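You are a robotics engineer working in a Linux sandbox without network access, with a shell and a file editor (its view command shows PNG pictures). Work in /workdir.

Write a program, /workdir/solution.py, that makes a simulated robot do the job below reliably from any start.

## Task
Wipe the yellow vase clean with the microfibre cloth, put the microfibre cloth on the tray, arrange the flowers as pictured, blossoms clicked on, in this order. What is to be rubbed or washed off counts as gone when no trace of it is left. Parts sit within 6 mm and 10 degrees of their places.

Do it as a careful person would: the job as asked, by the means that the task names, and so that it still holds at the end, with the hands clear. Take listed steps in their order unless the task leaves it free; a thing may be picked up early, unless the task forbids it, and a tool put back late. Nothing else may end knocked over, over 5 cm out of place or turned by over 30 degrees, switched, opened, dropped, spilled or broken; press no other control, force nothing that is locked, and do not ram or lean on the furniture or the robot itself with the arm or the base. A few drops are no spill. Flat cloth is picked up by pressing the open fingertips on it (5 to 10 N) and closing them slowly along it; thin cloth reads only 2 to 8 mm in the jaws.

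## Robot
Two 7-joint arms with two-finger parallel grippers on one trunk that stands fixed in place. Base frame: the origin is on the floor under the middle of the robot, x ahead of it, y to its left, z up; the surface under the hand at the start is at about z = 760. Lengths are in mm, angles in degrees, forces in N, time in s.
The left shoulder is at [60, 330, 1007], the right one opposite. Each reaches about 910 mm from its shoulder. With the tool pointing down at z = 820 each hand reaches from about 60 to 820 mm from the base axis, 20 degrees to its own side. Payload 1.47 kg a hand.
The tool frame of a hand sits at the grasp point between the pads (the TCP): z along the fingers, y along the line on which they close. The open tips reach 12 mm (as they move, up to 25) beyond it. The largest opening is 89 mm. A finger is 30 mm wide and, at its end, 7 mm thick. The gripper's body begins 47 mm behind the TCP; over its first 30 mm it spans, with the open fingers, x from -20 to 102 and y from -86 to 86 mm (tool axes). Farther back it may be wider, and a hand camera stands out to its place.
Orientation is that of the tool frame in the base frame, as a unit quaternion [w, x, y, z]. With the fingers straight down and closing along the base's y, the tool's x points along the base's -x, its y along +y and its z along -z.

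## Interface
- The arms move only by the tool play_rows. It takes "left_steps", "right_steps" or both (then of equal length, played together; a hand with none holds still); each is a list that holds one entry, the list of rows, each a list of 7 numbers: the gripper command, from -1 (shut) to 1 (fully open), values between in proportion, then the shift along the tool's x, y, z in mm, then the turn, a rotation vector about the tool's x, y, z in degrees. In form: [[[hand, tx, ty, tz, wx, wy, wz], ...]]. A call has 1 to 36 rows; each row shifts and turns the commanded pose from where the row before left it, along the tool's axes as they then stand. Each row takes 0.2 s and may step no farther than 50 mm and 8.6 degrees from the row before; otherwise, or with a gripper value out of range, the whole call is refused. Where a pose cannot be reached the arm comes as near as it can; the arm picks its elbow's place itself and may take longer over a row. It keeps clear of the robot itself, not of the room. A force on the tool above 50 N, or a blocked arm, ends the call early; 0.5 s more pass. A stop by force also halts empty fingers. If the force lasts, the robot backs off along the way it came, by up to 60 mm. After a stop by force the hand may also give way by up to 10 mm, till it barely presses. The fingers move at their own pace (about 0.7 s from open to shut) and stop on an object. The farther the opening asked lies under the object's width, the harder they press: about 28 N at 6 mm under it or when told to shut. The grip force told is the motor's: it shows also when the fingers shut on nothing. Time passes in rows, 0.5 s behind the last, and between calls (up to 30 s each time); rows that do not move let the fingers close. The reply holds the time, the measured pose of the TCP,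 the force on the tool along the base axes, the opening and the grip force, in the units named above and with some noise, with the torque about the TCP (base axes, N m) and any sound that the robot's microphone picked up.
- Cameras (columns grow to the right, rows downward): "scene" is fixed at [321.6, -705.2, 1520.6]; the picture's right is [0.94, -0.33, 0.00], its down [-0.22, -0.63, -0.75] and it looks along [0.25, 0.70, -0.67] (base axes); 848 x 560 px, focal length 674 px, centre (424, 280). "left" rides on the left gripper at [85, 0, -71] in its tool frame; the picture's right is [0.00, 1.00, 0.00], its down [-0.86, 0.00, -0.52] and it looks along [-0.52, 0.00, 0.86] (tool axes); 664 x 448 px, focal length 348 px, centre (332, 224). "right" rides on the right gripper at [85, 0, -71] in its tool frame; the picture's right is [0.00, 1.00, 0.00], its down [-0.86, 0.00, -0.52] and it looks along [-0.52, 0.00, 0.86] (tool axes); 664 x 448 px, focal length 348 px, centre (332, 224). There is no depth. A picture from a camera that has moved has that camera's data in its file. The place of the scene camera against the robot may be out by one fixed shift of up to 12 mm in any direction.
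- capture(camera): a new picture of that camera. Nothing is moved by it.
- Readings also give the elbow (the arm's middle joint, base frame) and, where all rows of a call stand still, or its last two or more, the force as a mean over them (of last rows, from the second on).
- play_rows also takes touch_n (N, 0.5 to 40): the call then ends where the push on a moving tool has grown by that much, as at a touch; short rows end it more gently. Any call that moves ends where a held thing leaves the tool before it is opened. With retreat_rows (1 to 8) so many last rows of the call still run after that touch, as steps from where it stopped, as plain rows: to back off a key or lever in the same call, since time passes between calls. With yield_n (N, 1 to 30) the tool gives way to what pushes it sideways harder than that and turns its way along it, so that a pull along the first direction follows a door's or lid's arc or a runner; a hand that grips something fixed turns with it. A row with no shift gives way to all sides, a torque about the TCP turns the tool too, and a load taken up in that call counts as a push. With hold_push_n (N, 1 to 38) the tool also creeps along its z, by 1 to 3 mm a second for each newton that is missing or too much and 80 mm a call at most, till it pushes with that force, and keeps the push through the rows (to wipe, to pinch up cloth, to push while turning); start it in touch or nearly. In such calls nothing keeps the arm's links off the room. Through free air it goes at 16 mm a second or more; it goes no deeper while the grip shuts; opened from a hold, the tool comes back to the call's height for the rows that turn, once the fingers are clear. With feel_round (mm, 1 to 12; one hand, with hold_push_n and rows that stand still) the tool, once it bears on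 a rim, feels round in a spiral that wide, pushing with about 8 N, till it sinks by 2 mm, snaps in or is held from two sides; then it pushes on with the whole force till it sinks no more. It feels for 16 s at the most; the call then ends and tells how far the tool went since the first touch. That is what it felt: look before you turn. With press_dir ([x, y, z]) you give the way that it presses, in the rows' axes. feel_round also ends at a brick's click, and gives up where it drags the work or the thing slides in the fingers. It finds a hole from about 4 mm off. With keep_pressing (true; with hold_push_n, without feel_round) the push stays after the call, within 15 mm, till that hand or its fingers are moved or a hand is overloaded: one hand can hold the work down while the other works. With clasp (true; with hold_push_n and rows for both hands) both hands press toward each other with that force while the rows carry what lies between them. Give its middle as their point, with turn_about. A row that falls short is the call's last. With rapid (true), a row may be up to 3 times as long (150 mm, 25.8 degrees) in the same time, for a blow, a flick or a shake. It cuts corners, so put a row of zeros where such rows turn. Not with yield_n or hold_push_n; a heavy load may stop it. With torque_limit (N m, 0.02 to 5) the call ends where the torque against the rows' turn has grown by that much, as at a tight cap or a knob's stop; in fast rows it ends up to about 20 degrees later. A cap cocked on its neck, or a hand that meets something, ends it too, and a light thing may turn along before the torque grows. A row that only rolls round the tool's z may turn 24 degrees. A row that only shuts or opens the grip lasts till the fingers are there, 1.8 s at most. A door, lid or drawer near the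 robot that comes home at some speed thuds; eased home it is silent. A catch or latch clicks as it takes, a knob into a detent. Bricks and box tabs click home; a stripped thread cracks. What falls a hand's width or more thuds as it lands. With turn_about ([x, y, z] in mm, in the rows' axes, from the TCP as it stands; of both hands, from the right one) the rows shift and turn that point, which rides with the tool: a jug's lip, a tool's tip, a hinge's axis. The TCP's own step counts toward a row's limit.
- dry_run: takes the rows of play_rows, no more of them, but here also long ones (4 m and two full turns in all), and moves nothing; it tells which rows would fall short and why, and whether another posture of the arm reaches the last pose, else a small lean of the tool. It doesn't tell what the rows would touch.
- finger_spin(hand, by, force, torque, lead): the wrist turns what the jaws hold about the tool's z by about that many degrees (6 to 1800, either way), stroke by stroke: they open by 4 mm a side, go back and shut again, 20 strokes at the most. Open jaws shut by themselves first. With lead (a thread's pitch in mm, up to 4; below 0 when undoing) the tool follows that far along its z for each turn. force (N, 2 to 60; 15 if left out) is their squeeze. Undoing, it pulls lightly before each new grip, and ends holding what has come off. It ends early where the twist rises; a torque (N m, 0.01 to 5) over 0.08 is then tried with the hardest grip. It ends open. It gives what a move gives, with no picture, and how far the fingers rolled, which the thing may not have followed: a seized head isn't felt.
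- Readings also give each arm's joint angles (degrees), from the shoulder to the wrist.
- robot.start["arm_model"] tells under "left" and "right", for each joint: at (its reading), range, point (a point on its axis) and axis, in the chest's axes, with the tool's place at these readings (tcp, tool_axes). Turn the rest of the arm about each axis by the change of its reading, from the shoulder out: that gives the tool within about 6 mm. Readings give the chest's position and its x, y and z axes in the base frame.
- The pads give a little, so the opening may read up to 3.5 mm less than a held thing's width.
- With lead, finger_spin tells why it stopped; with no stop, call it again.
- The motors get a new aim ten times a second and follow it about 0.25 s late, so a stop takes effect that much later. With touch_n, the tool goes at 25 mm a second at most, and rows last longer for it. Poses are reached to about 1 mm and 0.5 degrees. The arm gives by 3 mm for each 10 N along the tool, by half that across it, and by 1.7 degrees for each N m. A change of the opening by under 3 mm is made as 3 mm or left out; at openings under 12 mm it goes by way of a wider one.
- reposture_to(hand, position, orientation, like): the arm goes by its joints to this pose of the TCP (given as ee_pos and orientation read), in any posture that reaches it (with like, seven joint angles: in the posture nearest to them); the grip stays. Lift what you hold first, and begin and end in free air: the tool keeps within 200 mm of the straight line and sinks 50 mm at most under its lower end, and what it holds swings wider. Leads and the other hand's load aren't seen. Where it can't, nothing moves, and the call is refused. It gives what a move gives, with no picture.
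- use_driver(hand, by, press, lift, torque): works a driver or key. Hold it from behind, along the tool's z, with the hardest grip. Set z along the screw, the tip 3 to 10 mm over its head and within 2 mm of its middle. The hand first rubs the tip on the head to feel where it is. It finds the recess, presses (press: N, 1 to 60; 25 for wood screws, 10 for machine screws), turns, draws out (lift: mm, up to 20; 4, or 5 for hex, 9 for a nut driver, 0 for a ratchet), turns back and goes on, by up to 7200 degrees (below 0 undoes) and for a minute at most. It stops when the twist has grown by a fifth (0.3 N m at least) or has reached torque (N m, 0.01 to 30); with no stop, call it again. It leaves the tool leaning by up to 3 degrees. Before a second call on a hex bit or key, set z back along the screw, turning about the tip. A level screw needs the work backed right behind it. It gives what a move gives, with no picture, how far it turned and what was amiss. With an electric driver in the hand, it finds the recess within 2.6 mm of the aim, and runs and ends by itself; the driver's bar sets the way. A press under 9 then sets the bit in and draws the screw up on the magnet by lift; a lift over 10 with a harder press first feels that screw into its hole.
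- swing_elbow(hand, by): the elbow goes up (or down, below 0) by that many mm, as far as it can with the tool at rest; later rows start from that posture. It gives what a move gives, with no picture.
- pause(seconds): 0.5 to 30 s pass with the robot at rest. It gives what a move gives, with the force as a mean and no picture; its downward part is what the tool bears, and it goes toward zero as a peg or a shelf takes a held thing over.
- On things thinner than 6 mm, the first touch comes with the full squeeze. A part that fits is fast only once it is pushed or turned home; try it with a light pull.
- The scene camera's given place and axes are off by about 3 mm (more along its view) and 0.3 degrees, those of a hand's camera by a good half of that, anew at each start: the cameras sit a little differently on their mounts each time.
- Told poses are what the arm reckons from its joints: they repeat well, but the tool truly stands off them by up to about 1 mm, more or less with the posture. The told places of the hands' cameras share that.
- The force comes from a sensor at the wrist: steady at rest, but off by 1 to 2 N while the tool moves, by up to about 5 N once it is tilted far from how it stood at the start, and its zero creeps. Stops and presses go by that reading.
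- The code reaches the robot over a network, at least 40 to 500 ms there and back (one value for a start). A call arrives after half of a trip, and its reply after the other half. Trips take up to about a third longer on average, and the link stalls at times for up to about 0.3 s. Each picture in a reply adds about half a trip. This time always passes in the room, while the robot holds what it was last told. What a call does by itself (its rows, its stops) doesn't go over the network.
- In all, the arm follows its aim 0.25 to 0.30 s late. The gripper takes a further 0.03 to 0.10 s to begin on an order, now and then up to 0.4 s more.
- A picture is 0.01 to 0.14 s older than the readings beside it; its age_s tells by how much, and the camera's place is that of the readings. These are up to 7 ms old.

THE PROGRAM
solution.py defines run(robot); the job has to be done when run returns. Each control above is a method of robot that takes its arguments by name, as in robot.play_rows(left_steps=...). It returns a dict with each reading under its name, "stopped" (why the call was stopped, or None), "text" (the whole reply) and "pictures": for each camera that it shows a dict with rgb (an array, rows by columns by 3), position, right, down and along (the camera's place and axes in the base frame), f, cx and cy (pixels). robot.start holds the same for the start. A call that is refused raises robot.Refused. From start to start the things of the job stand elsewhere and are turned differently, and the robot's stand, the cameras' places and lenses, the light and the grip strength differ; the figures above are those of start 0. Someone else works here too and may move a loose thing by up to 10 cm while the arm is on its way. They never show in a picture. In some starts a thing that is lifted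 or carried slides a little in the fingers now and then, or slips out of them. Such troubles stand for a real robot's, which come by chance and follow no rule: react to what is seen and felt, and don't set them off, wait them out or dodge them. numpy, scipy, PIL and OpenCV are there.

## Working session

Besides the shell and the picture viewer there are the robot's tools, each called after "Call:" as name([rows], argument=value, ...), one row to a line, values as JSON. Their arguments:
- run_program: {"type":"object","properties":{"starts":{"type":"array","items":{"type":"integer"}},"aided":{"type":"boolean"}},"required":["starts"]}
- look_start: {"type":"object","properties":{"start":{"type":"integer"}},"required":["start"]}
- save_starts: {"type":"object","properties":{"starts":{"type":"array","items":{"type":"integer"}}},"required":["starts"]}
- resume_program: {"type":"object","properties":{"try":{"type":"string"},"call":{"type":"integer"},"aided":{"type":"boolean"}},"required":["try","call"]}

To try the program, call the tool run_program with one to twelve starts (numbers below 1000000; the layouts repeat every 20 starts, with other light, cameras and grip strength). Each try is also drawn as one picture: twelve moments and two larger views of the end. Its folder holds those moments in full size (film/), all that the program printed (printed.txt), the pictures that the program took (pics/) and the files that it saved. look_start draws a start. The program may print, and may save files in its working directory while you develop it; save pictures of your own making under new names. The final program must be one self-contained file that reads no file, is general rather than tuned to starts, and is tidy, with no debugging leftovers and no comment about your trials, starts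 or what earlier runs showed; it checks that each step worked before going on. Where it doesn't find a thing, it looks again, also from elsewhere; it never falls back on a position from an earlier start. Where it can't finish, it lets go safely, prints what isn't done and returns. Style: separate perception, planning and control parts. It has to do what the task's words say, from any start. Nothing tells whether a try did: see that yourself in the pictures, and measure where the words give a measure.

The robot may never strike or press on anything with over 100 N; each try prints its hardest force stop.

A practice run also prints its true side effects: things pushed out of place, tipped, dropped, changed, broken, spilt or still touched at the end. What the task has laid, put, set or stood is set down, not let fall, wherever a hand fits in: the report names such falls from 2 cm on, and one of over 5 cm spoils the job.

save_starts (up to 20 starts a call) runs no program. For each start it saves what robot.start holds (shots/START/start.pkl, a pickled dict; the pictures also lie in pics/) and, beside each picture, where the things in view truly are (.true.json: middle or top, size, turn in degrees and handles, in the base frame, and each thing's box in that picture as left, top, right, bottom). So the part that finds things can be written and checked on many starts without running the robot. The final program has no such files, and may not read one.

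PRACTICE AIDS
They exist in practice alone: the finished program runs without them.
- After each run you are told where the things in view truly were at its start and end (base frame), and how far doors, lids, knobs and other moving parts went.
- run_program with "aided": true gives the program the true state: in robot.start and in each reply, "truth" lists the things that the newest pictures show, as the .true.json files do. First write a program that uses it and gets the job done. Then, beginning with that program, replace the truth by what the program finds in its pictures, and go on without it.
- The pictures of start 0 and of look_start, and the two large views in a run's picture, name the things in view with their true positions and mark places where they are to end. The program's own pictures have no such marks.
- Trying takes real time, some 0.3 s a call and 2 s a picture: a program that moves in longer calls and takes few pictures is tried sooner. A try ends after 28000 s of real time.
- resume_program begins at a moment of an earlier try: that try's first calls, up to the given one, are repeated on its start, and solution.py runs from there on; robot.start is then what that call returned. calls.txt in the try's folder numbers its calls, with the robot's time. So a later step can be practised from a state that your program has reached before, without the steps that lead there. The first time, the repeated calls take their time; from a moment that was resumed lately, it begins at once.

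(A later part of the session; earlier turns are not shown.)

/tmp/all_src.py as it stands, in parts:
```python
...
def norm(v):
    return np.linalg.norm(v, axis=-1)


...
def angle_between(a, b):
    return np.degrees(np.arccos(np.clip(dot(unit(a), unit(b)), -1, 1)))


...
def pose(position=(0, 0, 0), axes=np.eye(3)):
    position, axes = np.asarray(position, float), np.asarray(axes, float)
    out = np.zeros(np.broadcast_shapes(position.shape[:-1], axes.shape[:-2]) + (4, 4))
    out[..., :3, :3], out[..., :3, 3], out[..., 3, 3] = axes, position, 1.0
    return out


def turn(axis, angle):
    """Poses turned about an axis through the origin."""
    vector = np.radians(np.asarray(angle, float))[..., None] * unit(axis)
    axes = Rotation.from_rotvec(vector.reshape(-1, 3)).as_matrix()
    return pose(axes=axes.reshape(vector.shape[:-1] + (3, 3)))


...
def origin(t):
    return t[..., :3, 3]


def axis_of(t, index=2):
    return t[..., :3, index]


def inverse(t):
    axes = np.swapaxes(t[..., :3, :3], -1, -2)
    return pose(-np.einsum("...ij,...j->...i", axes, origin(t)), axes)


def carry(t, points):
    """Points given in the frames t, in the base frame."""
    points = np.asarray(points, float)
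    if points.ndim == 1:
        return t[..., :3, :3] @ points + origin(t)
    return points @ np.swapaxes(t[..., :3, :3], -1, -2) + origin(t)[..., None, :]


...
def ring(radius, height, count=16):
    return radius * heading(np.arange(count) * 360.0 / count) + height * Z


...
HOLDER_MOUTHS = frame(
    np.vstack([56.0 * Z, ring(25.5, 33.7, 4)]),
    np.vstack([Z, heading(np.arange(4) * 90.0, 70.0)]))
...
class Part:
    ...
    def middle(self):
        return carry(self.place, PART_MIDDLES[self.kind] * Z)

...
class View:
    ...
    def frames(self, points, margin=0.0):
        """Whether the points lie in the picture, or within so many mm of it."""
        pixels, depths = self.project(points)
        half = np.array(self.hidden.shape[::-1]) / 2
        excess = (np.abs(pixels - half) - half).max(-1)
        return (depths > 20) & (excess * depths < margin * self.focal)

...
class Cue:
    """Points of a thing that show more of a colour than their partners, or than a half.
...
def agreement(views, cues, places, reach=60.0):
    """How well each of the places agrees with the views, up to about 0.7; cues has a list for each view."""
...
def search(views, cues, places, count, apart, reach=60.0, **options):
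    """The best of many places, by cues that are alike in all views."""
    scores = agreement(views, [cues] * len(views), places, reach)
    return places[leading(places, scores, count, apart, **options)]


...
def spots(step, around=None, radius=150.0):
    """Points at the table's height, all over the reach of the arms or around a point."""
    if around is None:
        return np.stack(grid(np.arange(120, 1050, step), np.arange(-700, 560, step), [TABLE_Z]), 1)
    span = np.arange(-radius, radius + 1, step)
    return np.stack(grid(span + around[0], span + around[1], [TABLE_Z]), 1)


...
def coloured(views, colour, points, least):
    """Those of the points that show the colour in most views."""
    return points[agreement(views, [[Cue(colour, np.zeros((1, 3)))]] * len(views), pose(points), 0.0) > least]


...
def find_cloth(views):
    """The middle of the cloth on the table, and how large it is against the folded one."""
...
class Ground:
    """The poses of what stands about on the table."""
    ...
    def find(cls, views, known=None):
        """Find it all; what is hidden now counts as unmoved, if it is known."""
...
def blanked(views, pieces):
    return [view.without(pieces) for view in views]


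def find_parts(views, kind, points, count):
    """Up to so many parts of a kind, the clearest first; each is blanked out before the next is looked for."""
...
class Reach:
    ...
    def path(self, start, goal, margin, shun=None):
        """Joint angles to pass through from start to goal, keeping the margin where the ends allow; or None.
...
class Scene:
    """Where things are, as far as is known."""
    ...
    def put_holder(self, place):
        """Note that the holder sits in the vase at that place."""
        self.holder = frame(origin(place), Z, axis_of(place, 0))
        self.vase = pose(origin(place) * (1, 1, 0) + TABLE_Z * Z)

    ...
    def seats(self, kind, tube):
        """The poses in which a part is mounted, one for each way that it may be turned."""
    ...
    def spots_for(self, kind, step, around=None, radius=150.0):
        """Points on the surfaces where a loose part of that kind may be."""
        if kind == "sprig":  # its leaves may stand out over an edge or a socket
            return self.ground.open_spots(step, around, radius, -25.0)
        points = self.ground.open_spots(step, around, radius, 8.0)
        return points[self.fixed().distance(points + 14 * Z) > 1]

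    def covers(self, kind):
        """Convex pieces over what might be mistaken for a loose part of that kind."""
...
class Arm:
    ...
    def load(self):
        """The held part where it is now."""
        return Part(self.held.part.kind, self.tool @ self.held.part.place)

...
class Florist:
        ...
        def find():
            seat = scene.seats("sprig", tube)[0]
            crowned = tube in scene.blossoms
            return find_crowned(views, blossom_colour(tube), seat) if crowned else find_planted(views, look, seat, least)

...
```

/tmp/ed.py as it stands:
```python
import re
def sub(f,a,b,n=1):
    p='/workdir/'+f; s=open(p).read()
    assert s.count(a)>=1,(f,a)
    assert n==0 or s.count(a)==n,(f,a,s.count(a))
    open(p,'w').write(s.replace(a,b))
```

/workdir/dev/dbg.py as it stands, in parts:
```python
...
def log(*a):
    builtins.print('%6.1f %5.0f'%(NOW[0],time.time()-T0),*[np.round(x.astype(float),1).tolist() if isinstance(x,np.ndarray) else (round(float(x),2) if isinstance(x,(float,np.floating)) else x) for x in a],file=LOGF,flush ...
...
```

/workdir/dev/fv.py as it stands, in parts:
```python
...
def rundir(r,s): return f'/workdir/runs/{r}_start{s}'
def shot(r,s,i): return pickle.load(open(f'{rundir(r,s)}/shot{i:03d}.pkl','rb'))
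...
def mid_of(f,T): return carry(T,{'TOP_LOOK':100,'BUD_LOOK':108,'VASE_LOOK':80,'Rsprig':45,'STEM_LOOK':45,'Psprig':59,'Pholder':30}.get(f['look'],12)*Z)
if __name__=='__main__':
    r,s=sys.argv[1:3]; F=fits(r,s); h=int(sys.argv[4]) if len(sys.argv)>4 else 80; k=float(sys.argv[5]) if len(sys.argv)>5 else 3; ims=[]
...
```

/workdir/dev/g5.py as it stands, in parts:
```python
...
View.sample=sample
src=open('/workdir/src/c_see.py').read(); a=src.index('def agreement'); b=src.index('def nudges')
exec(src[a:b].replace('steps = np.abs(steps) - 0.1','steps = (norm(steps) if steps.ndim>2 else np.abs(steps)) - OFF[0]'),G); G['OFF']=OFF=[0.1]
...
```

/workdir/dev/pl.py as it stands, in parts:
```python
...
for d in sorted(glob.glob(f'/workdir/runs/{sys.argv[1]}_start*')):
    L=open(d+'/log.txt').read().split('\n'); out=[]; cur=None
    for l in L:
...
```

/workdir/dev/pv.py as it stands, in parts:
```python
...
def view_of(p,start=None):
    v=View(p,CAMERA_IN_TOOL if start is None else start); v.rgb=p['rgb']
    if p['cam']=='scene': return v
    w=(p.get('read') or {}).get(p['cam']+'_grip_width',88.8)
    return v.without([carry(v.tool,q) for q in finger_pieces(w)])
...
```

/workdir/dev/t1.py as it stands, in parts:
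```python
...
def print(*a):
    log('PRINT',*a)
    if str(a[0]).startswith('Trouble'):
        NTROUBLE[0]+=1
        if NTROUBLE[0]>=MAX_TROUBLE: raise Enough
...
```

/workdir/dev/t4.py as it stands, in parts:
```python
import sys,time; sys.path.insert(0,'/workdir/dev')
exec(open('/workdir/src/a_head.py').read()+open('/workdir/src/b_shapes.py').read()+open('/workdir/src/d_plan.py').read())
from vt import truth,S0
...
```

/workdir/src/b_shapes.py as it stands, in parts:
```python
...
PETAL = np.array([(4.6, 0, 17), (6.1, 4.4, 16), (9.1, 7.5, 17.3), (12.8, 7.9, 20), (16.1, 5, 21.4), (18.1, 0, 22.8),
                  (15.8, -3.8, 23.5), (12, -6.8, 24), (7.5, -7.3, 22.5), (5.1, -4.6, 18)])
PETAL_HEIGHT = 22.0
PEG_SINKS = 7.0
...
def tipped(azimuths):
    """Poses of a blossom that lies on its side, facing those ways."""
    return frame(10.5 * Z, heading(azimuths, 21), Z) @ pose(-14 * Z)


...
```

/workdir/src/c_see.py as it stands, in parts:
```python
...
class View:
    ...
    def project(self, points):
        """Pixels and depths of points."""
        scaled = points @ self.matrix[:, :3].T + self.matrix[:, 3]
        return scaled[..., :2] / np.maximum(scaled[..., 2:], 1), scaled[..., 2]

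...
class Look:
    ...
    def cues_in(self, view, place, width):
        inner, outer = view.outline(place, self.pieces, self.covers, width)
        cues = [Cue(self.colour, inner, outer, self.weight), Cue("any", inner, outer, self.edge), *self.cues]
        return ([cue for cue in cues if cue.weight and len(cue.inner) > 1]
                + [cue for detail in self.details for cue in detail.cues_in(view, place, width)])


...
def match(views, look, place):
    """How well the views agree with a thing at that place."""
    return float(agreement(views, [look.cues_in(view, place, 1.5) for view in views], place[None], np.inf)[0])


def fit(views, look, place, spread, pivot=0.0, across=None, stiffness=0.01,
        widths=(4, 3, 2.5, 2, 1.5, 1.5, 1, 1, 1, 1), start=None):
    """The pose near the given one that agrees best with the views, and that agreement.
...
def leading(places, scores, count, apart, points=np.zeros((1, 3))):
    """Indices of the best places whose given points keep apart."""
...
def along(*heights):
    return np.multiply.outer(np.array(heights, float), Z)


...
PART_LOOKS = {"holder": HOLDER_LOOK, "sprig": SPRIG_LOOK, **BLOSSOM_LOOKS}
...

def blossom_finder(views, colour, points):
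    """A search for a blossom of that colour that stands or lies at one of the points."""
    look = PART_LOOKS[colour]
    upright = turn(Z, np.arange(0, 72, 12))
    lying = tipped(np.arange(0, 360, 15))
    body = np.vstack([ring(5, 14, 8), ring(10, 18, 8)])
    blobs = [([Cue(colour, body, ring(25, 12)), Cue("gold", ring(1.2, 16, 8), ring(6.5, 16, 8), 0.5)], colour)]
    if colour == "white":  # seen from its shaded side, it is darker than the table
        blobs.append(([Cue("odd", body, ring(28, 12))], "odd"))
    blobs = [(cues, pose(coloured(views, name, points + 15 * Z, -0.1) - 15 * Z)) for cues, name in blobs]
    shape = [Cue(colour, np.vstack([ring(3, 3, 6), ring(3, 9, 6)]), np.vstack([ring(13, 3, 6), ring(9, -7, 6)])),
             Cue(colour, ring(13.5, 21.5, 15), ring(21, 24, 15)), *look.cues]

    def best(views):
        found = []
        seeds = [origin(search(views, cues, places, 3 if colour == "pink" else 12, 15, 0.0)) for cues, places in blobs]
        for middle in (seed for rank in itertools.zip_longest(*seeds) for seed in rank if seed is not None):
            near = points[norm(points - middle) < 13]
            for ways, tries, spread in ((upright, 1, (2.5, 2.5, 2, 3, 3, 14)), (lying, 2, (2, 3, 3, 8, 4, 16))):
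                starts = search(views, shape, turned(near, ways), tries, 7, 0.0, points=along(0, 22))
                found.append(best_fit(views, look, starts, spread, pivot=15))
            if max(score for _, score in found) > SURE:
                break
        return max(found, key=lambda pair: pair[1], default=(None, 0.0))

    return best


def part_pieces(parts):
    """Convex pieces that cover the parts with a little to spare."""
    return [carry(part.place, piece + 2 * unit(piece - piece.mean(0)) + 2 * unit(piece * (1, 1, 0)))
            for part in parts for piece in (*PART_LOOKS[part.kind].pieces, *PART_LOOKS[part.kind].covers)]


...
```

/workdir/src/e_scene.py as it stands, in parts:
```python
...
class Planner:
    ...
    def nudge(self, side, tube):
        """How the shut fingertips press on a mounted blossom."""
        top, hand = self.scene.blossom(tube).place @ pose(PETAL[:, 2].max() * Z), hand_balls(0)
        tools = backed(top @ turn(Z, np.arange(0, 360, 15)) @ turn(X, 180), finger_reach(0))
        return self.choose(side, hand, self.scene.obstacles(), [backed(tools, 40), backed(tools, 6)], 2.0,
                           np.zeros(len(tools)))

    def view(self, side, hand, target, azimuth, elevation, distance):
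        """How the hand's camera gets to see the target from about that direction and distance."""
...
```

View /workdir/v/m.png

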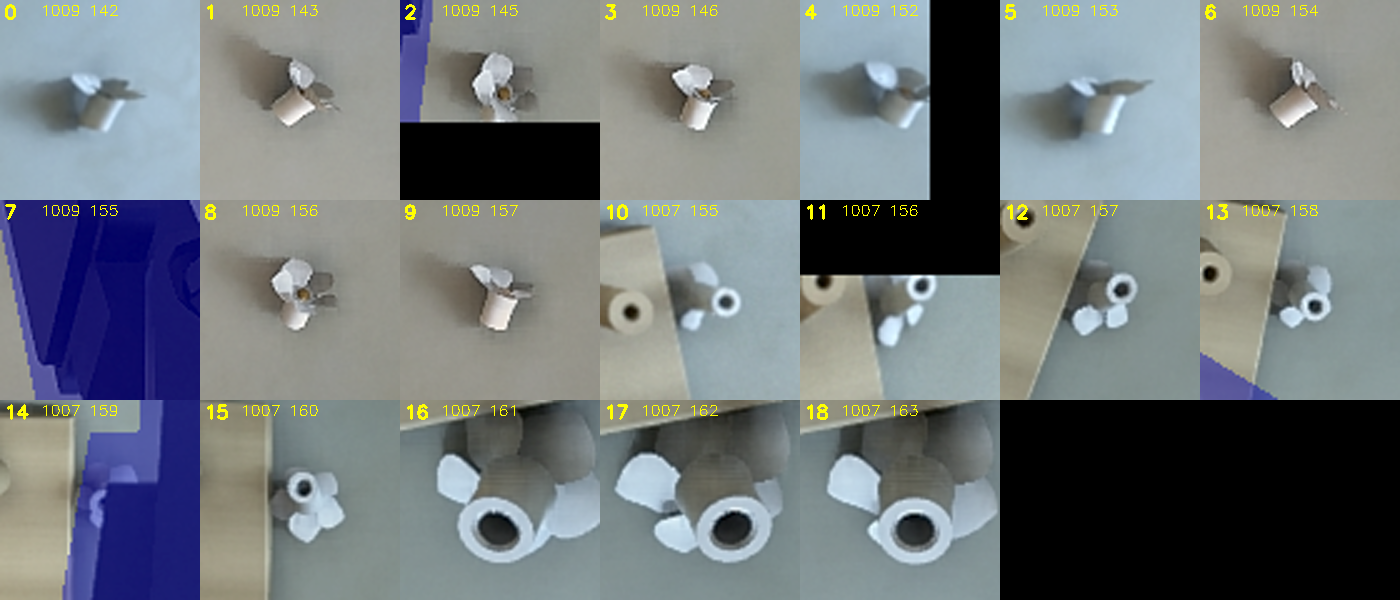

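```bash
cd /workdir/dev; cat ds.py | head -40; ls /workdir/v/*.pkl | head -50 | tr '\n' ' '; ls *.py | tr '\n' ' '; cat > /tmp/t.py <<'E'
import sys,json; sys.path.insert(0,'/workdir/dev')
from fv import *
np.set_printoptions(suppress=True,precision=1)
r,s='022','1009'
for rng,c in ((range(19,27),(360,-267,760)),(range(140,147),(353,-292,760)),(range(150,158),(353,-292,760))):
    V=[view_of(shot(r,s,i)) for i in rng]
    c=np.array(c,float)
    f=find_parts(V,'white',spots(3,c,20),1)
    print([(p.score,p.middle(),angle_between(axis_of(p.place),Z)) for p in f])
    pts=spots(4,c,12)
    for name in ('white','odd'):
        a=agreement(V,[[Cue(name,np.zeros((1,3)))]]*len(V),pose(pts+15*Z),0.0); print(name,a.max())
    body = np.vstack([ring(5, 14, 8), ring(10, 18, 8)])
    for cues in ([Cue('white', body, ring(25, 12)), Cue("gold", ring(1.2, 16, 8), ring(6.5, 16, 8), 0.5)],[Cue("odd", body, ring(28, 12))]):
        print(agreement(V,[cues]*len(V),pose(pts),0.0).max())
E
python /tmp/t.py
```

```text
import glob,pickle,numpy as np
from vt import truth as truth0
DIRS={int(d.split('start')[-1]):d for d in glob.glob('/workdir/runs/016_start*')+glob.glob('/workdir/runs/011_start*')+['/workdir/runs/017_start107','/workdir/runs/018_start57']}
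def shots(s): return [pickle.load(open(f,'rb')) for f in sorted(glob.glob(DIRS[s]+'/shot*.pkl'))[:8 if s>50 else 99]]
def truths(s,sh=None):
    out={}
    for p in sh or shots(s):
        for t in p['truth'] or []: out[(t['name'],tuple(np.round(np.array(t.get('centre',t.get('top')))/8)))]=t
    return list(out.values())
def named(tt,n): return [t for t in tt if n in t['name']]
/workdir/v/scene0.pkl /workdir/v/scene1.pkl /workdir/v/scene10.pkl /workdir/v/scene11.pkl /workdir/v/scene12.pkl /workdir/v/scene13.pkl /workdir/v/scene14.pkl /workdir/v/scene15.pkl /workdir/v/scene17.pkl /workdir/v/scene19.pkl /workdir/v/scene2.pkl /workdir/v/scene3.pkl /workdir/v/scene4.pkl /workdir/v/scene5.pkl /workdir/v/scene6.pkl /workdir/v/scene7.pkl /workdir/v/scene9.pkl all.py am.py base0.py cfg.py dbg.py ds.py e1.py e10.py e11.py e2.py e3.py e4.py e5.py e6.py e7.py e8.py e9.py fv.py g1.py g2.py g3.py g4.py g5.py h1.py h2.py k1.py k2.py k3.py k4.py k5.py kin0.py mock.py mock0.py mont.py mv.py p1.py p2.py p3.py p4.py p5.py p6.py p7.py p8.py p9.py pl.py pv.py q1.py q2.py s1.py sk.py st.py sv.py t1.py t2.py t3.py t4.py t5.py tb.py tb2.py vt.py w1.py [(0.36558327836265436, array([ 359. , -266.5,  770.3]), np.float64(67.97547733673197))]
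white 0.9635752423529665
odd 0.8025788543201378
0.23020424362549888
0.5157160544267794
[(0.37853037753098867, array([ 352.9, -292.8,  770.4]), np.float64(70.38894197089068))]
white 0.9512741514652697
odd 0.801211487305873
0.16585979263416073
0.5871627644445601
[(0.36839892839417987, array([ 352.8, -291.9,  770.3]), np.float64(69.51263651496883))]
white 0.9429547492045782
odd 0.7864664951054751
0.16240041638171507
0.5802710345241536
```

```bash
cd /workdir/dev; cat > wh.py <<'E'
import sys,json,os; sys.path.insert(0,'/workdir/dev')
from fv import *
np.set_printoptions(suppress=True,precision=2,linewidth=200)
def surveys(r,s):
    out=[]; cur=None
    for l in open(rundir(r,s)+'/log.txt'):
        w=l.split()
        if len(w)<3: continue
        if w[2]=='SURVEY': cur=[]
        elif cur is not None and len(w)>3 and w[3]=='shot': cur.append(int(w[4]))
        elif w[2]=='survey' and cur is not None: out.append(cur); cur=None
    return out
def truth_of(r,s,ids):
    out={}
    for i in ids:
        for t in shot(r,s,i)['truth'] or []: out[(t['name'],tuple(np.round(np.array(t.get('centre',t.get('top')))/8)))]=t
    return list(out.values())
def scene_of(r,s,ids):
    V=[view_of(shot(r,s,i)) for i in ids]; f=f'/workdir/v/sc_{r}_{s}_{ids[0]}.pkl'; T=truth_of(r,s,ids)
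    if not os.path.exists(f):
        V0=[view_of(shot(r,s,i)) for i in surveys(r,s)[0]]
        pickle.dump(vars(Ground.find(V,Ground.find(V0))),open(f,'wb'))
    vase=[t for t in T if 'yellow' in t['name']][0]['centre']
    sc=Scene(Ground(**pickle.load(open(f,'rb'))),pose((vase[0],vase[1],760)))
    sc.cloth=find_cloth(V)[0]
    h=[t for t in T if 'holder' in t['name']]
    if h and h[0]['centre'][2]>880:
        sc.put_holder(pose((vase[0],vase[1],882))@turn(Z,45))
        for k,m in enumerate(HOLDER_MOUTHS):
            seat=sc.seats('sprig',k)[0]
            if any('sprig' in t['name'] and norm(carry(seat,59*Z)-t['centre'])<15 for t in T): sc.sprigs[k]=inverse(sc.holder)@seat
    return V,sc,T
if __name__=='__main__':
    r,s,k=sys.argv[1:4]; ids=surveys(r,s)[int(k)]; V,sc,T=scene_of(r,s,ids)
    c=[t for t in T if 'white b' in t['name']][0]['centre']; print(ids,c)
    views=blanked(V,sc.covers('white')); points=sc.spots_for('white',4)
    body = np.vstack([ring(5, 14, 8), ring(10, 18, 8)])
    for cues,name in (([Cue('white', body, ring(25, 12)), Cue("gold", ring(1.2, 16, 8), ring(6.5, 16, 8), 0.5)],'white'),([Cue("odd", body, ring(28, 12))],'odd')):
        pl=pose(coloured(views,name,points+15*Z,-0.1)-15*Z)
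        S=search(views,cues,pl,20,15,0.0); a=agreement(views,[cues]*len(views),S,0.0)
        print(name,len(pl),[(int(p[0]),int(p[1]),round(float(x),2),sum(v.frames(p,0) for v in views)) for p,x in zip(origin(S),a)])
    print([(p.score,p.middle()) for p in find_parts(views,'white',points,2)])
E
python wh.py 022 1009 3 | sed 's/np.int64//g; s/np.float64//g'
```

```text
[140, 141, 142, 143, 144, 145, 146] [353.0, -292.0, 769.0]
white 21534 [(520, 40, 0.28, (7)), (820, 228, 0.27, (2)), (260, -96, 0.26, (4)), (720, 180, 0.24, (2)), (372, -288, 0.23, (5)), (584, 40, 0.23, (5)), (212, -424, 0.23, (2)), (600, 260, 0.23, (4)), (780, 284, 0.22, (2)), (824, 264, 0.22, (2)), (480, 344, 0.21, (3)), (536, 36, 0.21, (7)), (216, 220, 0.21, (3)), (732, 300, 0.2, (2)), (596, 240, 0.2, (4)), (820, 244, 0.2, (2)), (408, 4, 0.2, (7)), (372, 52, 0.2, (6)), (804, 304, 0.2, (2)), (268, -88, 0.2, (4))]
odd 3761 [(356, -276, 0.61, (5)), (500, 304, 0.53, (3)), (364, -260, 0.52, (5)), (424, -108, 0.52, (7)), (212, -436, 0.49, (2)), (428, -44, 0.49, (7)), (748, 304, 0.49, (2)), (428, -28, 0.48, (7)), (344, 28, 0.47, (6)), (728, 304, 0.47, (2)), (476, -76, 0.46, (7)), (536, 312, 0.45, (3)), (552, 304, 0.45, (4)), (568, 312, 0.45, (3)), (424, 184, 0.45, (5)), (516, 304, 0.44, (3)), (308, 24, 0.44, (4)), (820, 28, 0.44, (3)), (484, -144, 0.43, (6)), (412, 24, 0.43, (7))]
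[(0.26483409479121583, array([ 201.21, -431.68,  769.  ])), (0.24975220337169604, array([833.16, 268.57, 770.39]))]
```

```bash
cd /workdir/dev; cat > wh2.py <<'E'
from wh import *
cases=[(r,d.split('start')[-1],k) for r in ('021','022','019') for d in sorted(glob.glob(f'/workdir/runs/{r}_start*')) for k in range(len(surveys(r,d.split('start')[-1])))]
part=int(sys.argv[1]); kind=sys.argv[2] if len(sys.argv)>2 else 'white'
for r,s,k in cases[part::2]:
    ids=surveys(r,s)[k]
    try: V,sc,T=scene_of(r,s,ids)
    except Exception as e: print(r,s,k,'skip',repr(e)[:50]); continue
    C=[np.array(t['centre']) for t in T if kind+' b' in t['name'] and t['centre'][2]<850]; tl=[t.get('tilt') for t in T if kind+' b' in t['name'] and t['centre'][2]<850]
    if not C: continue
    t0=time.process_time()
    F=find_parts(blanked(V,sc.covers(kind)),kind,sc.spots_for(kind,4),len(C)+1)
    print(r,s,k,'tilt',tl,' '.join('%s%.2f/%.0f'%('*' if min(norm(p.middle()-c) for c in C)<7 else ('~' if min(norm(p.middle()-c) for c in C)<25 else ''),p.score,angle_between(axis_of(p.place),Z)) for p in F),'%.0fs'%(time.process_time()-t0),flush=True)
E
(OMP_NUM_THREADS=1 python wh2.py 0 > /tmp/w0.txt 2>&1 &  OMP_NUM_THREADS=1 python wh2.py 1 > /tmp/w1.txt 2>&1; wait); sort /tmp/w0.txt /tmp/w1.txt > /tmp/w_old.txt; cat /tmp/w_old.txt
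```

```text
019 108 0 tilt [0] *0.49/2 0.34/69 8s
019 108 1 tilt [0] *0.38/2 0.28/69 13s
019 108 2 tilt [0] *0.47/0 0.31/72 8s
019 116 0 tilt [0] *0.56/1 0.26/71 7s
019 118 0 tilt [0] *0.40/0 0.20/68 14s
019 141 0 tilt [0] *0.58/1 0.19/71 7s
019 142 0 tilt [69] *0.55/68 0.24/73 8s
019 143 0 tilt [5] *0.45/1 0.21/0 13s
019 149 0 tilt [69] 0.35/67 *0.32/67 13s
019 150 0 tilt [0] *0.68/0 0.20/1 7s
019 150 1 tilt [0] *0.65/1 0.21/66 5s
019 152 0 tilt [0] *0.59/1 0.21/68 6s
021 134 0 tilt [0] *0.66/1 0.26/68 8s
021 136 0 tilt [0] *0.54/1 0.24/1 7s
021 136 1 tilt [0] *0.56/1 0.25/2 8s
021 138 0 tilt [0] *0.40/1 0.22/69 15s
021 138 1 tilt [0] *0.48/1 0.21/70 6s
021 161 0 tilt [0] *0.55/0 0.21/70 8s
021 161 1 tilt [0] *0.54/1 0.21/69 8s
021 162 0 tilt [69] *0.56/68 0.20/69 8s
021 163 0 tilt [5] *0.46/1 0.21/0 8s
021 169 0 tilt [69] 0.32/68 15s
021 169 1 tilt [69] *0.37/69 0.21/73 13s
021 169 2 tilt [69] *0.43/69 0.25/1 12s
021 172 0 tilt [0] *0.61/1 0.23/69 7s
022 1001 0 tilt [0] *0.45/1 0.27/68 13s
022 1001 1 tilt [0] *0.49/1 0.27/68 6s
022 1001 2 tilt [0] *0.46/0 0.26/0 6s
022 1003 0 tilt [5] *0.44/1 0.20/70 14s
022 1003 1 tilt [5] *0.49/1 0.24/71 7s
022 1003 2 tilt [0] *0.60/1 0.20/64 7s
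022 1004 0 tilt [0] *0.68/2 0.30/69 7s
022 1006 0 tilt [0] *0.43/2 0.28/0 13s
022 1006 1 tilt [0] *0.44/1 0.18/69 13s
022 1007 0 tilt [0] *0.60/1 0.23/69 7s
022 1007 1 tilt [0] *0.58/1 0.19/70 8s
022 1007 2 tilt [68] *0.50/68 0.27/69 6s
022 1007 3 tilt [180] *0.29/67 0.26/1 15s
022 1009 0 tilt [69] 0.30/65 0.29/70 14s
022 1009 1 tilt [69] 0.27/0 0.25/71 15s
022 1009 2 tilt [69] *0.49/68 0.27/70 9s
022 1009 3 tilt [69] 0.26/70 0.25/68 14s
022 1009 4 tilt [69] 0.24/62 0.23/69 12s
022 1011 0 tilt [0] *0.57/1 0.22/69 9s
022 1014 0 tilt [0] *0.63/1 0.27/67 8s
```

```bash
cd /workdir; cat > /tmp/e2.py <<'E'
exec(open('/tmp/ed.py').read())
s=open('/workdir/src/c_see.py').read()
a=s.index('def blossom_finder'); b=s.index('def part_pieces')
s=s[:a]+'''def blossom_finder(views, colour, points):
    """A search for a blossom of that colour that stands, lies or is upside down at one of the points."""
    look, rolls = PART_LOOKS[colour], turn(Z, np.arange(0, 72, 18))
    ways = np.vstack([rolls, pose(PETAL_TOP * Z) @ turn(X, 180) @ rolls, tipped(np.arange(0, 360, 20))])
    body = np.vstack([ring(5, 14, 8), ring(10, 18, 8)])
    blobs = {colour: Cue(colour, body, ring(25, 12))}
    if colour == "white":  # seen from its shaded side, it is darker than the table, as its shadow is
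        blobs["odd"] = Cue("odd", body, ring(28, 12))
    starts = []
    for name, cue in blobs.items():
        for seed in search(views, [cue], pose(coloured(views, name, points + 15 * Z, -0.1) - 15 * Z), 10, 20, 0.0):
            near = pose(points[norm(points - origin(seed)) < 24])
            widths = {view: 2.5 * view.focal / view.project(origin(seed))[1] for view in views
                      if view.frames(origin(seed), look.reach)}
            scores = [agreement(widths, [look.cues_in(view, seed @ way, width) for view, width in widths.items()],
                                near @ way, np.inf) for way in ways]
            places = (near @ ways[:, None]).reshape(-1, 4, 4)
            starts += list(places[leading(places, np.ravel(scores), 3, 7, along(0, 22))])

    def fitted(views, place):
        spread = (2.5, 2.5, 2, 3, 3, 14) if abs(axis_of(place)[2]) > 0.8 else (2, 3, 3, 8, 4, 16)
        return fit(views, look, place, spread, 15)

    found = sorted((fitted(views, place) for place in starts), key=lambda pair: -pair[1])

    def best(views):
        return max(((place, match(views, look, place)) for place, _ in found), key=lambda pair: pair[1], default=(None, 0.0))

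    return best


'''+s[b:]
open('/workdir/src/c_see.py','w').write(s)
sub('src/b_shapes.py','PETAL_HEIGHT = 22.0','PETAL_HEIGHT, PETAL_TOP = 22.0, 24.0')
sub('src/e_scene.py','pose(PETAL[:, 2].max() * Z)','pose(PETAL_TOP * Z)')
E
python /tmp/e2.py; cd dev; sed -i "s/^for r,s,k in cases\[part::2\]:/if os.environ.get('ONLY'): cases=[c for c in cases if c[1] in os.environ['ONLY'].split(',')]\nfor r,s,k in cases[part::2]:/" wh2.py; cat > wh.sh <<'E'
#!/bin/bash
cd /workdir/dev; (OMP_NUM_THREADS=1 python wh2.py 0 $1 > /tmp/w0.txt 2>&1 &  OMP_NUM_THREADS=1 python wh2.py 1 $1 > /tmp/w1.txt 2>&1; wait); sort /tmp/w0.txt /tmp/w1.txt
E
chmod +x wh.sh; ONLY=1009,169,149,1007,108,138 ./wh.sh
```

```text
019 108 0 tilt [0] *0.47/2 0.33/68 10s
019 108 1 tilt [0] *0.36/2 0.23/68 10s
019 108 2 tilt [0] *0.45/1 0.26/70 9s
019 149 0 tilt [69] *0.31/67 0.29/66 11s
021 138 0 tilt [0] *0.38/2 0.25/73 11s
021 138 1 tilt [0] *0.44/1 0.20/0 9s
021 169 0 tilt [69] *0.40/68 0.27/179 10s
021 169 1 tilt [69] *0.35/69 0.26/0 10s
021 169 2 tilt [69] *0.42/69 0.23/1 9s
022 1007 0 tilt [0] *0.57/1 0.24/0 10s
022 1007 1 tilt [0] *0.54/1 0.24/74 10s
022 1007 2 tilt [68] *0.47/68 0.25/1 8s
022 1007 3 tilt [180] *0.42/179 0.24/70 10s
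022 1009 0 tilt [69] *0.41/68 0.25/72 10s
022 1009 1 tilt [69] *0.35/69 0.25/68 9s
022 1009 2 tilt [69] *0.47/68 0.24/68 10s
022 1009 3 tilt [69] *0.35/70 0.25/1 9s
022 1009 4 tilt [69] *0.35/70 0.23/1 9s
```

```bash
cd /workdir; wc src/*.py; ls dev; cat /tmp/ed.py; cat dev/build.sh dev/cfg.py
```

```text
   146    574   4474 src/a_head.py
   125    931   6016 src/b_shapes.py
   664   4259  33855 src/c_see.py
   245   1511  12983 src/d_plan.py
   534   3744  30540 src/e_scene.py
   140    673   6658 src/f_arm.py
   184   1090   9932 src/g_cell.py
   546   2653  25634 src/h_job.py
  2584  15435 130092 total
all.py
am.py
base0.py
build.sh
cfg.py
dbg.py
ds.py
e1.py
e10.py
e11.py
e2.py
e3.py
e4.py
e5.py
e6.py
e7.py
e8.py
e9.py
fv.py
g1.py
g2.py
g3.py
g4.py
g5.py
h1.py
h2.py
k1.py
k2.py
k3.py
k4.py
k5.py
kin0.py
lg.sh
mock.py
mock0.py
mocks.sh
mont.py
mv.py
p1.py
p2.py
p3.py
p4.py
p5.py
p6.py
p7.py
p8.py
p9.py
pl.py
pv.py
q1.py
q2.py
s1.py
sk.py
st.py
sv.py
t1.py
t2.py
t3.py
t4.py
t5.py
tb.py
tb2.py
vt.py
w1.py
wh.py
wh.sh
wh2.py
import re
def sub(f,a,b,n=1):
    p='/workdir/'+f; s=open(p).read()
    assert s.count(a)>=1,(f,a)
    assert n==0 or s.count(a)==n,(f,a,s.count(a))
    open(p,'w').write(s.replace(a,b))
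#!/bin/bash
# build.sh [dev files...]
cd /workdir/src; out=${OUT:-/workdir/solution.py}
cat [a-h]_*.py > $out
for f in "$@"; do echo >> $out; cat /workdir/dev/$f >> $out; done
python -m py_compile $out && wc -l $out
MAX_TROUBLE=6
NO_WIPE=lambda s:100<=s<1000
NO_FLOWERS=lambda s:s<100
```

```bash
cd /workdir; cat src/a_head.py src/b_shapes.py
```

```text
"""Wipe the yellow vase, put the cloth on the tray and build the oleander posy.

The file has four parts: the shapes of the things and of the robot, perception
(pictures to poses), planning (poses to joint angles and paths) and control
(moves, skills and the job). Lengths are in mm, angles in degrees, forces in N.
A pose is a 4 x 4 matrix in the base frame; most functions take stacks of them.
"""
import collections
import copy
import itertools
import math
from dataclasses import dataclass, field, replace

import cv2
import numpy as np
from scipy import ndimage
from scipy.optimize import least_squares
from scipy.sparse import csgraph
from scipy.spatial.transform import Rotation


class Trouble(Exception):
    """A step did not work out; the caller may look again and retry."""


class Lost(Trouble):
    """A thing is not where it was thought to be, so the table has to be looked over again."""


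# =============================================================================
# Geometry
# =============================================================================
X, Y, Z = np.eye(3)


def norm(v):
    return np.linalg.norm(v, axis=-1)


def unit(v):
    v = np.asarray(v, float)
    return v / np.maximum(norm(v), 1e-9)[..., None]


def dot(a, b):
    return np.sum(np.multiply(a, b), axis=-1)


def heading(azimuth, elevation=0.0):
    """Unit vectors with the given azimuth and elevation."""
    a, e = np.broadcast_arrays(np.radians(azimuth), np.radians(elevation))
    return np.stack([np.cos(a) * np.cos(e), np.sin(a) * np.cos(e), np.sin(e)], -1)


def azimuth_of(v):
    return np.degrees(np.arctan2(v[..., 1], v[..., 0]))


def angle_between(a, b):
    return np.degrees(np.arccos(np.clip(dot(unit(a), unit(b)), -1, 1)))


def wrap(angle, period=360.0):
    return (angle + period / 2) % period - period / 2


def pose(position=(0, 0, 0), axes=np.eye(3)):
    position, axes = np.asarray(position, float), np.asarray(axes, float)
    out = np.zeros(np.broadcast_shapes(position.shape[:-1], axes.shape[:-2]) + (4, 4))
    out[..., :3, :3], out[..., :3, 3], out[..., 3, 3] = axes, position, 1.0
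    return out


def turn(axis, angle):
    """Poses turned about an axis through the origin."""
    vector = np.radians(np.asarray(angle, float))[..., None] * unit(axis)
    axes = Rotation.from_rotvec(vector.reshape(-1, 3)).as_matrix()
    return pose(axes=axes.reshape(vector.shape[:-1] + (3, 3)))


def frame(position, z, x=None):
    """Poses with the given z axis and with x as near as can be to the given one."""
    z = unit(z)
    if x is None:
        x = np.where(np.abs(z[..., 2:]) > 0.8, X, Z)
    y = unit(np.cross(z, x))
    return pose(position, np.stack(np.broadcast_arrays(np.cross(y, z), y, z), -1))


def origin(t):
    return t[..., :3, 3]


def axis_of(t, index=2):
    return t[..., :3, index]


def inverse(t):
    axes = np.swapaxes(t[..., :3, :3], -1, -2)
    return pose(-np.einsum("...ij,...j->...i", axes, origin(t)), axes)


def carry(t, points):
    """Points given in the frames t, in the base frame."""
    points = np.asarray(points, float)
    if points.ndim == 1:
        return t[..., :3, :3] @ points + origin(t)
    return points @ np.swapaxes(t[..., :3, :3], -1, -2) + origin(t)[..., None, :]


def shifted(t, offset):
    """The poses moved by an offset along the base axes."""
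    return pose(offset) @ t


def backed(t, distance):
    """Tool poses drawn back along their fingers."""
    return t @ pose(-np.multiply.outer(distance, Z))


def turn_between(a, b):
    """Rotation vector from pose a to pose b, in a's axes."""
    return Rotation.from_matrix(a[:3, :3].T @ b[:3, :3]).as_rotvec(degrees=True)


def nearest(poses, reference):
    """The pose of the stack that is turned least from the reference."""
    return poses[np.sum(poses[:, :3, :3] * reference[:3, :3], axis=(1, 2)).argmax()]


def blend(a, b, count):
    """Poses in equal steps along the straight way from a to b, both included."""
    share = np.linspace(0, 1, count + 1)[:, None]
    axes = a[:3, :3] @ Rotation.from_rotvec(share * turn_between(a, b), degrees=True).as_matrix()
    return pose(origin(a) + share * (origin(b) - origin(a)), axes)


def grid(*values):
    """All combinations of the values, as one flat array for each of them."""
    return [g.ravel().astype(float) for g in np.meshgrid(*values, indexing="ij")]


def ring(radius, height, count=16):
    return radius * heading(np.arange(count) * 360.0 / count) + height * Z


# =============================================================================
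# Shapes of the things and of the hand
# =============================================================================
TABLE_Z, TABLE_WIDTH = 760.0, 1210.0

VASE_HEIGHTS = (0, 10, 25, 45, 60, 75, 90, 105, 120, 130, 144)
VASE_RADII = (28, 38, 47, 51.5, 50, 46, 40, 34, 31, 31.5, 36)
VASE_RIM_WIDTHS = (62, 80)

HOLDER_SEAT = 122.0          # height of the seated holder's underside in the vase
HOLDER_YAW = 45.0            # the leaflet shows the tubes on the diagonals ...
VASE_FRONT = 174.0           # ... of a vase whose marked side has this azimuth
# Mouths of the five tubes in the holder's frame, the middle one first; z points out.
HOLDER_MOUTHS = frame(
    np.vstack([56.0 * Z, ring(25.5, 33.7, 4)]),
    np.vstack([Z, heading(np.arange(4) * 90.0, 70.0)]))

# A sprig's frame sits at the end of its stem, with z toward the peg.
SPRIG_LENGTH = 118.0
SPRIG_SINKS = 30.0
BUD_TOP, BUD_WIDTH = 111.0, 11.0

# A blossom's frame sits at the mouth of its tube, with z toward the petals and x to a petal's tip.
PETAL = np.array([(4.6, 0, 17), (6.1, 4.4, 16), (9.1, 7.5, 17.3), (12.8, 7.9, 20), (16.1, 5, 21.4), (18.1, 0, 22.8),
                  (15.8, -3.8, 23.5), (12, -6.8, 24), (7.5, -7.3, 22.5), (5.1, -4.6, 18)])
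PETAL_HEIGHT, PETAL_TOP = 22.0, 24.0
PEG_SINKS = 7.0

# The frames of the stand, the tray and the leaflet sit on the table, with x away from their front.
STAND_SIZE = np.array([240.0, 220.0, 12.0])
STAND_SOCKETS = np.array([(90, 70, 40), (90, 0, 40), (90, -70, 40), (32, 35, 40), (32, -35, 40)], float)
STAND_PEGS = np.array([(-32, 71, 22), (-32, 19, 22), (-32, -34, 22), (-88, 71, 22), (-88, 19, 22)], float)
TRAY_SIZE, TRAY_RIM = np.array([363.0, 270.0, 5.0]), 30.0
LEAFLET_FACE = np.array([(-94, -210, 3), (-94, 210, 3), (38, 210, 265), (38, -210, 265)], float)
CLOTH_HEIGHT, CLOTH_RADIUS = 25.0, 62.0
BOTTLE_RADIUS, BOTTLE_HEIGHT = 38.0, 246.0

# Rods (two ends and a radius) that fill each kind of part, and the height of its middle.
BLOSSOM_RODS = [(5 * Z, 13 * Z, 6.5)] + [(19 * Z, tip, 6.0) for tip in ring(12.3, 20, 5)]
PART_RODS = {
    "holder": [(12 * Z, carry(mouth, -5 * Z), 6.5) for mouth in HOLDER_MOUTHS]
    + [(a, b, 12.0) for a, b in zip(ring(27, 14, 8), np.roll(ring(27, 14, 8), 1, 0))],
    "sprig": [(2 * Z, 48 * Z, 2.5), (63 * Z, 84 * Z, 16.0), (102 * Z, 112 * Z, 6.0)],
    "pink": BLOSSOM_RODS,
    "white": BLOSSOM_RODS,
    "cloth": [(0 * Z, 0 * Z, CLOTH_RADIUS)],
}
NAMES = {"holder": "holder", "sprig": "sprig", "pink": "pink blossom", "white": "white blossom", "cloth": "cloth"}
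PART_MIDDLES = {"holder": 28.0, "sprig": 59.0, "pink": 12.0, "white": 12.0}

SIDES = ("left", "right")
FULL_OPENING, EMPTY = 88.8, 1.5  # what the fingers read when open, and at most when shut on nothing
FINGER_BALLS = 23
CAMERA_IN_TOOL = pose([85.0, 0.0, -71.0], np.array(
    [[0, 1, 0], [-0.8552, 0, -0.5183], [-0.5183, 0, 0.8552]]).T)


@dataclass(eq=False)
class Part:
    """A part at a pose; score tells how clearly it was seen, and views holds the close ones that showed it there."""
    kind: str
    place: np.ndarray
    score: float = 1.0
    views: list = field(default_factory=list)

    def middle(self):
        return carry(self.place, PART_MIDDLES[self.kind] * Z)

    def is_standing_sprig(self):
        return self.kind == "sprig" and axis_of(self.place)[2] > 0.8

    def rods(self):
        return [(carry(self.place, a), carry(self.place, b), radius) for a, b, radius in PART_RODS[self.kind]]

    def balls(self):
        return np.array([(*centre, radius) for a, b, radius in self.rods()
                         for centre in np.linspace(a, b, int(norm(b - a) / max(radius, 7)) + 1)])


def tipped(azimuths):
    """Poses of a blossom that lies on its side, facing those ways."""
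    return frame(10.5 * Z, heading(azimuths, 21), Z) @ pose(-14 * Z)


def finger_reach(opening):
    """How far the fingertips stand beyond the TCP."""
    return float(np.interp(opening, (0, 12, 30, 55, 72, 89), (24, 25, 24.5, 22, 18.5, 12)))


def hand_balls(opening):
    """Balls (x, y, z, radius) that fill the hand, in the tool frame; the fingers come first."""
    half, tip = opening / 2, finger_reach(opening)
    knuckle = np.array([0, np.interp(opening, (0, 30, 55, 89), (43, 56, 66, 76)),
                        np.interp(opening, (0, 30, 55, 89), (-45, -47, -53, -66)), 13])
    hinge = np.array([0, half + 11, tip - 44, 13])
    finger = [(x, half + 3.3, tip - z, 3.3) for x in (-12.3, -6, 0, 6, 12.3) for z in (3.3, 9)]
    finger += [(x, half + 6.3, tip - z, 6.5) for x in (-9.3, 0, 9.3) for z in (18, 27, 36)]
    finger += [hinge + (x, 0, 0, -3) for x in (-7, 7)] + [(hinge + knuckle) / 2, knuckle]
    body = [(3, y, z, r) for y in (-27, 0, 27) for z, r in ((-68, 33), (-100, 37), (-130, 39))]
    camera = [(92, 0, -82, 27), (65, 0, -105, 15), (-46, 0, -92, 24), (-46, 0, -110, 24)]
    wrist = [(0, 0, -165, 50), (0, 45, -165, 20), (0, 0, -210, 55), (0, 0, -250, 58)]
    finger = np.array(finger, float)
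    return np.vstack([finger, finger * (1, -1, 1, 1), body, camera, wrist])


def ball_pieces(balls):
    """Convex pieces around balls, given as rows of a centre and a radius."""
    corners = 1.08 * np.vstack([ring(1.0, 0.0, 8), ring(0.7, 0.7, 6), ring(0.7, -0.7, 6), Z, -Z])
    return [ball[:3] + ball[3] * corners for ball in balls]


def finger_pieces(opening):
    """Convex pieces that cover the fingers as the hand's camera sees them, in the tool frame."""
    half, tip = opening / 2, finger_reach(opening)
    hinge, _, knuckle = ball_pieces(hand_balls(opening)[FINGER_BALLS - 3:FINGER_BALLS])
    pieces = [np.stack(grid((-15.5, 15.5), (half - 0.7, half + thick), (tip - start, tip - end)), 1)
              for thick, start, end in ((7.5, -0.5, 15), (13.5, 12, 50))]
    pieces.append(np.vstack([hinge, knuckle]))
    return pieces + [piece * (1, -1, 1) for piece in pieces]


def vase_radius(height):
    return np.interp(height, VASE_HEIGHTS, VASE_RADII)
```

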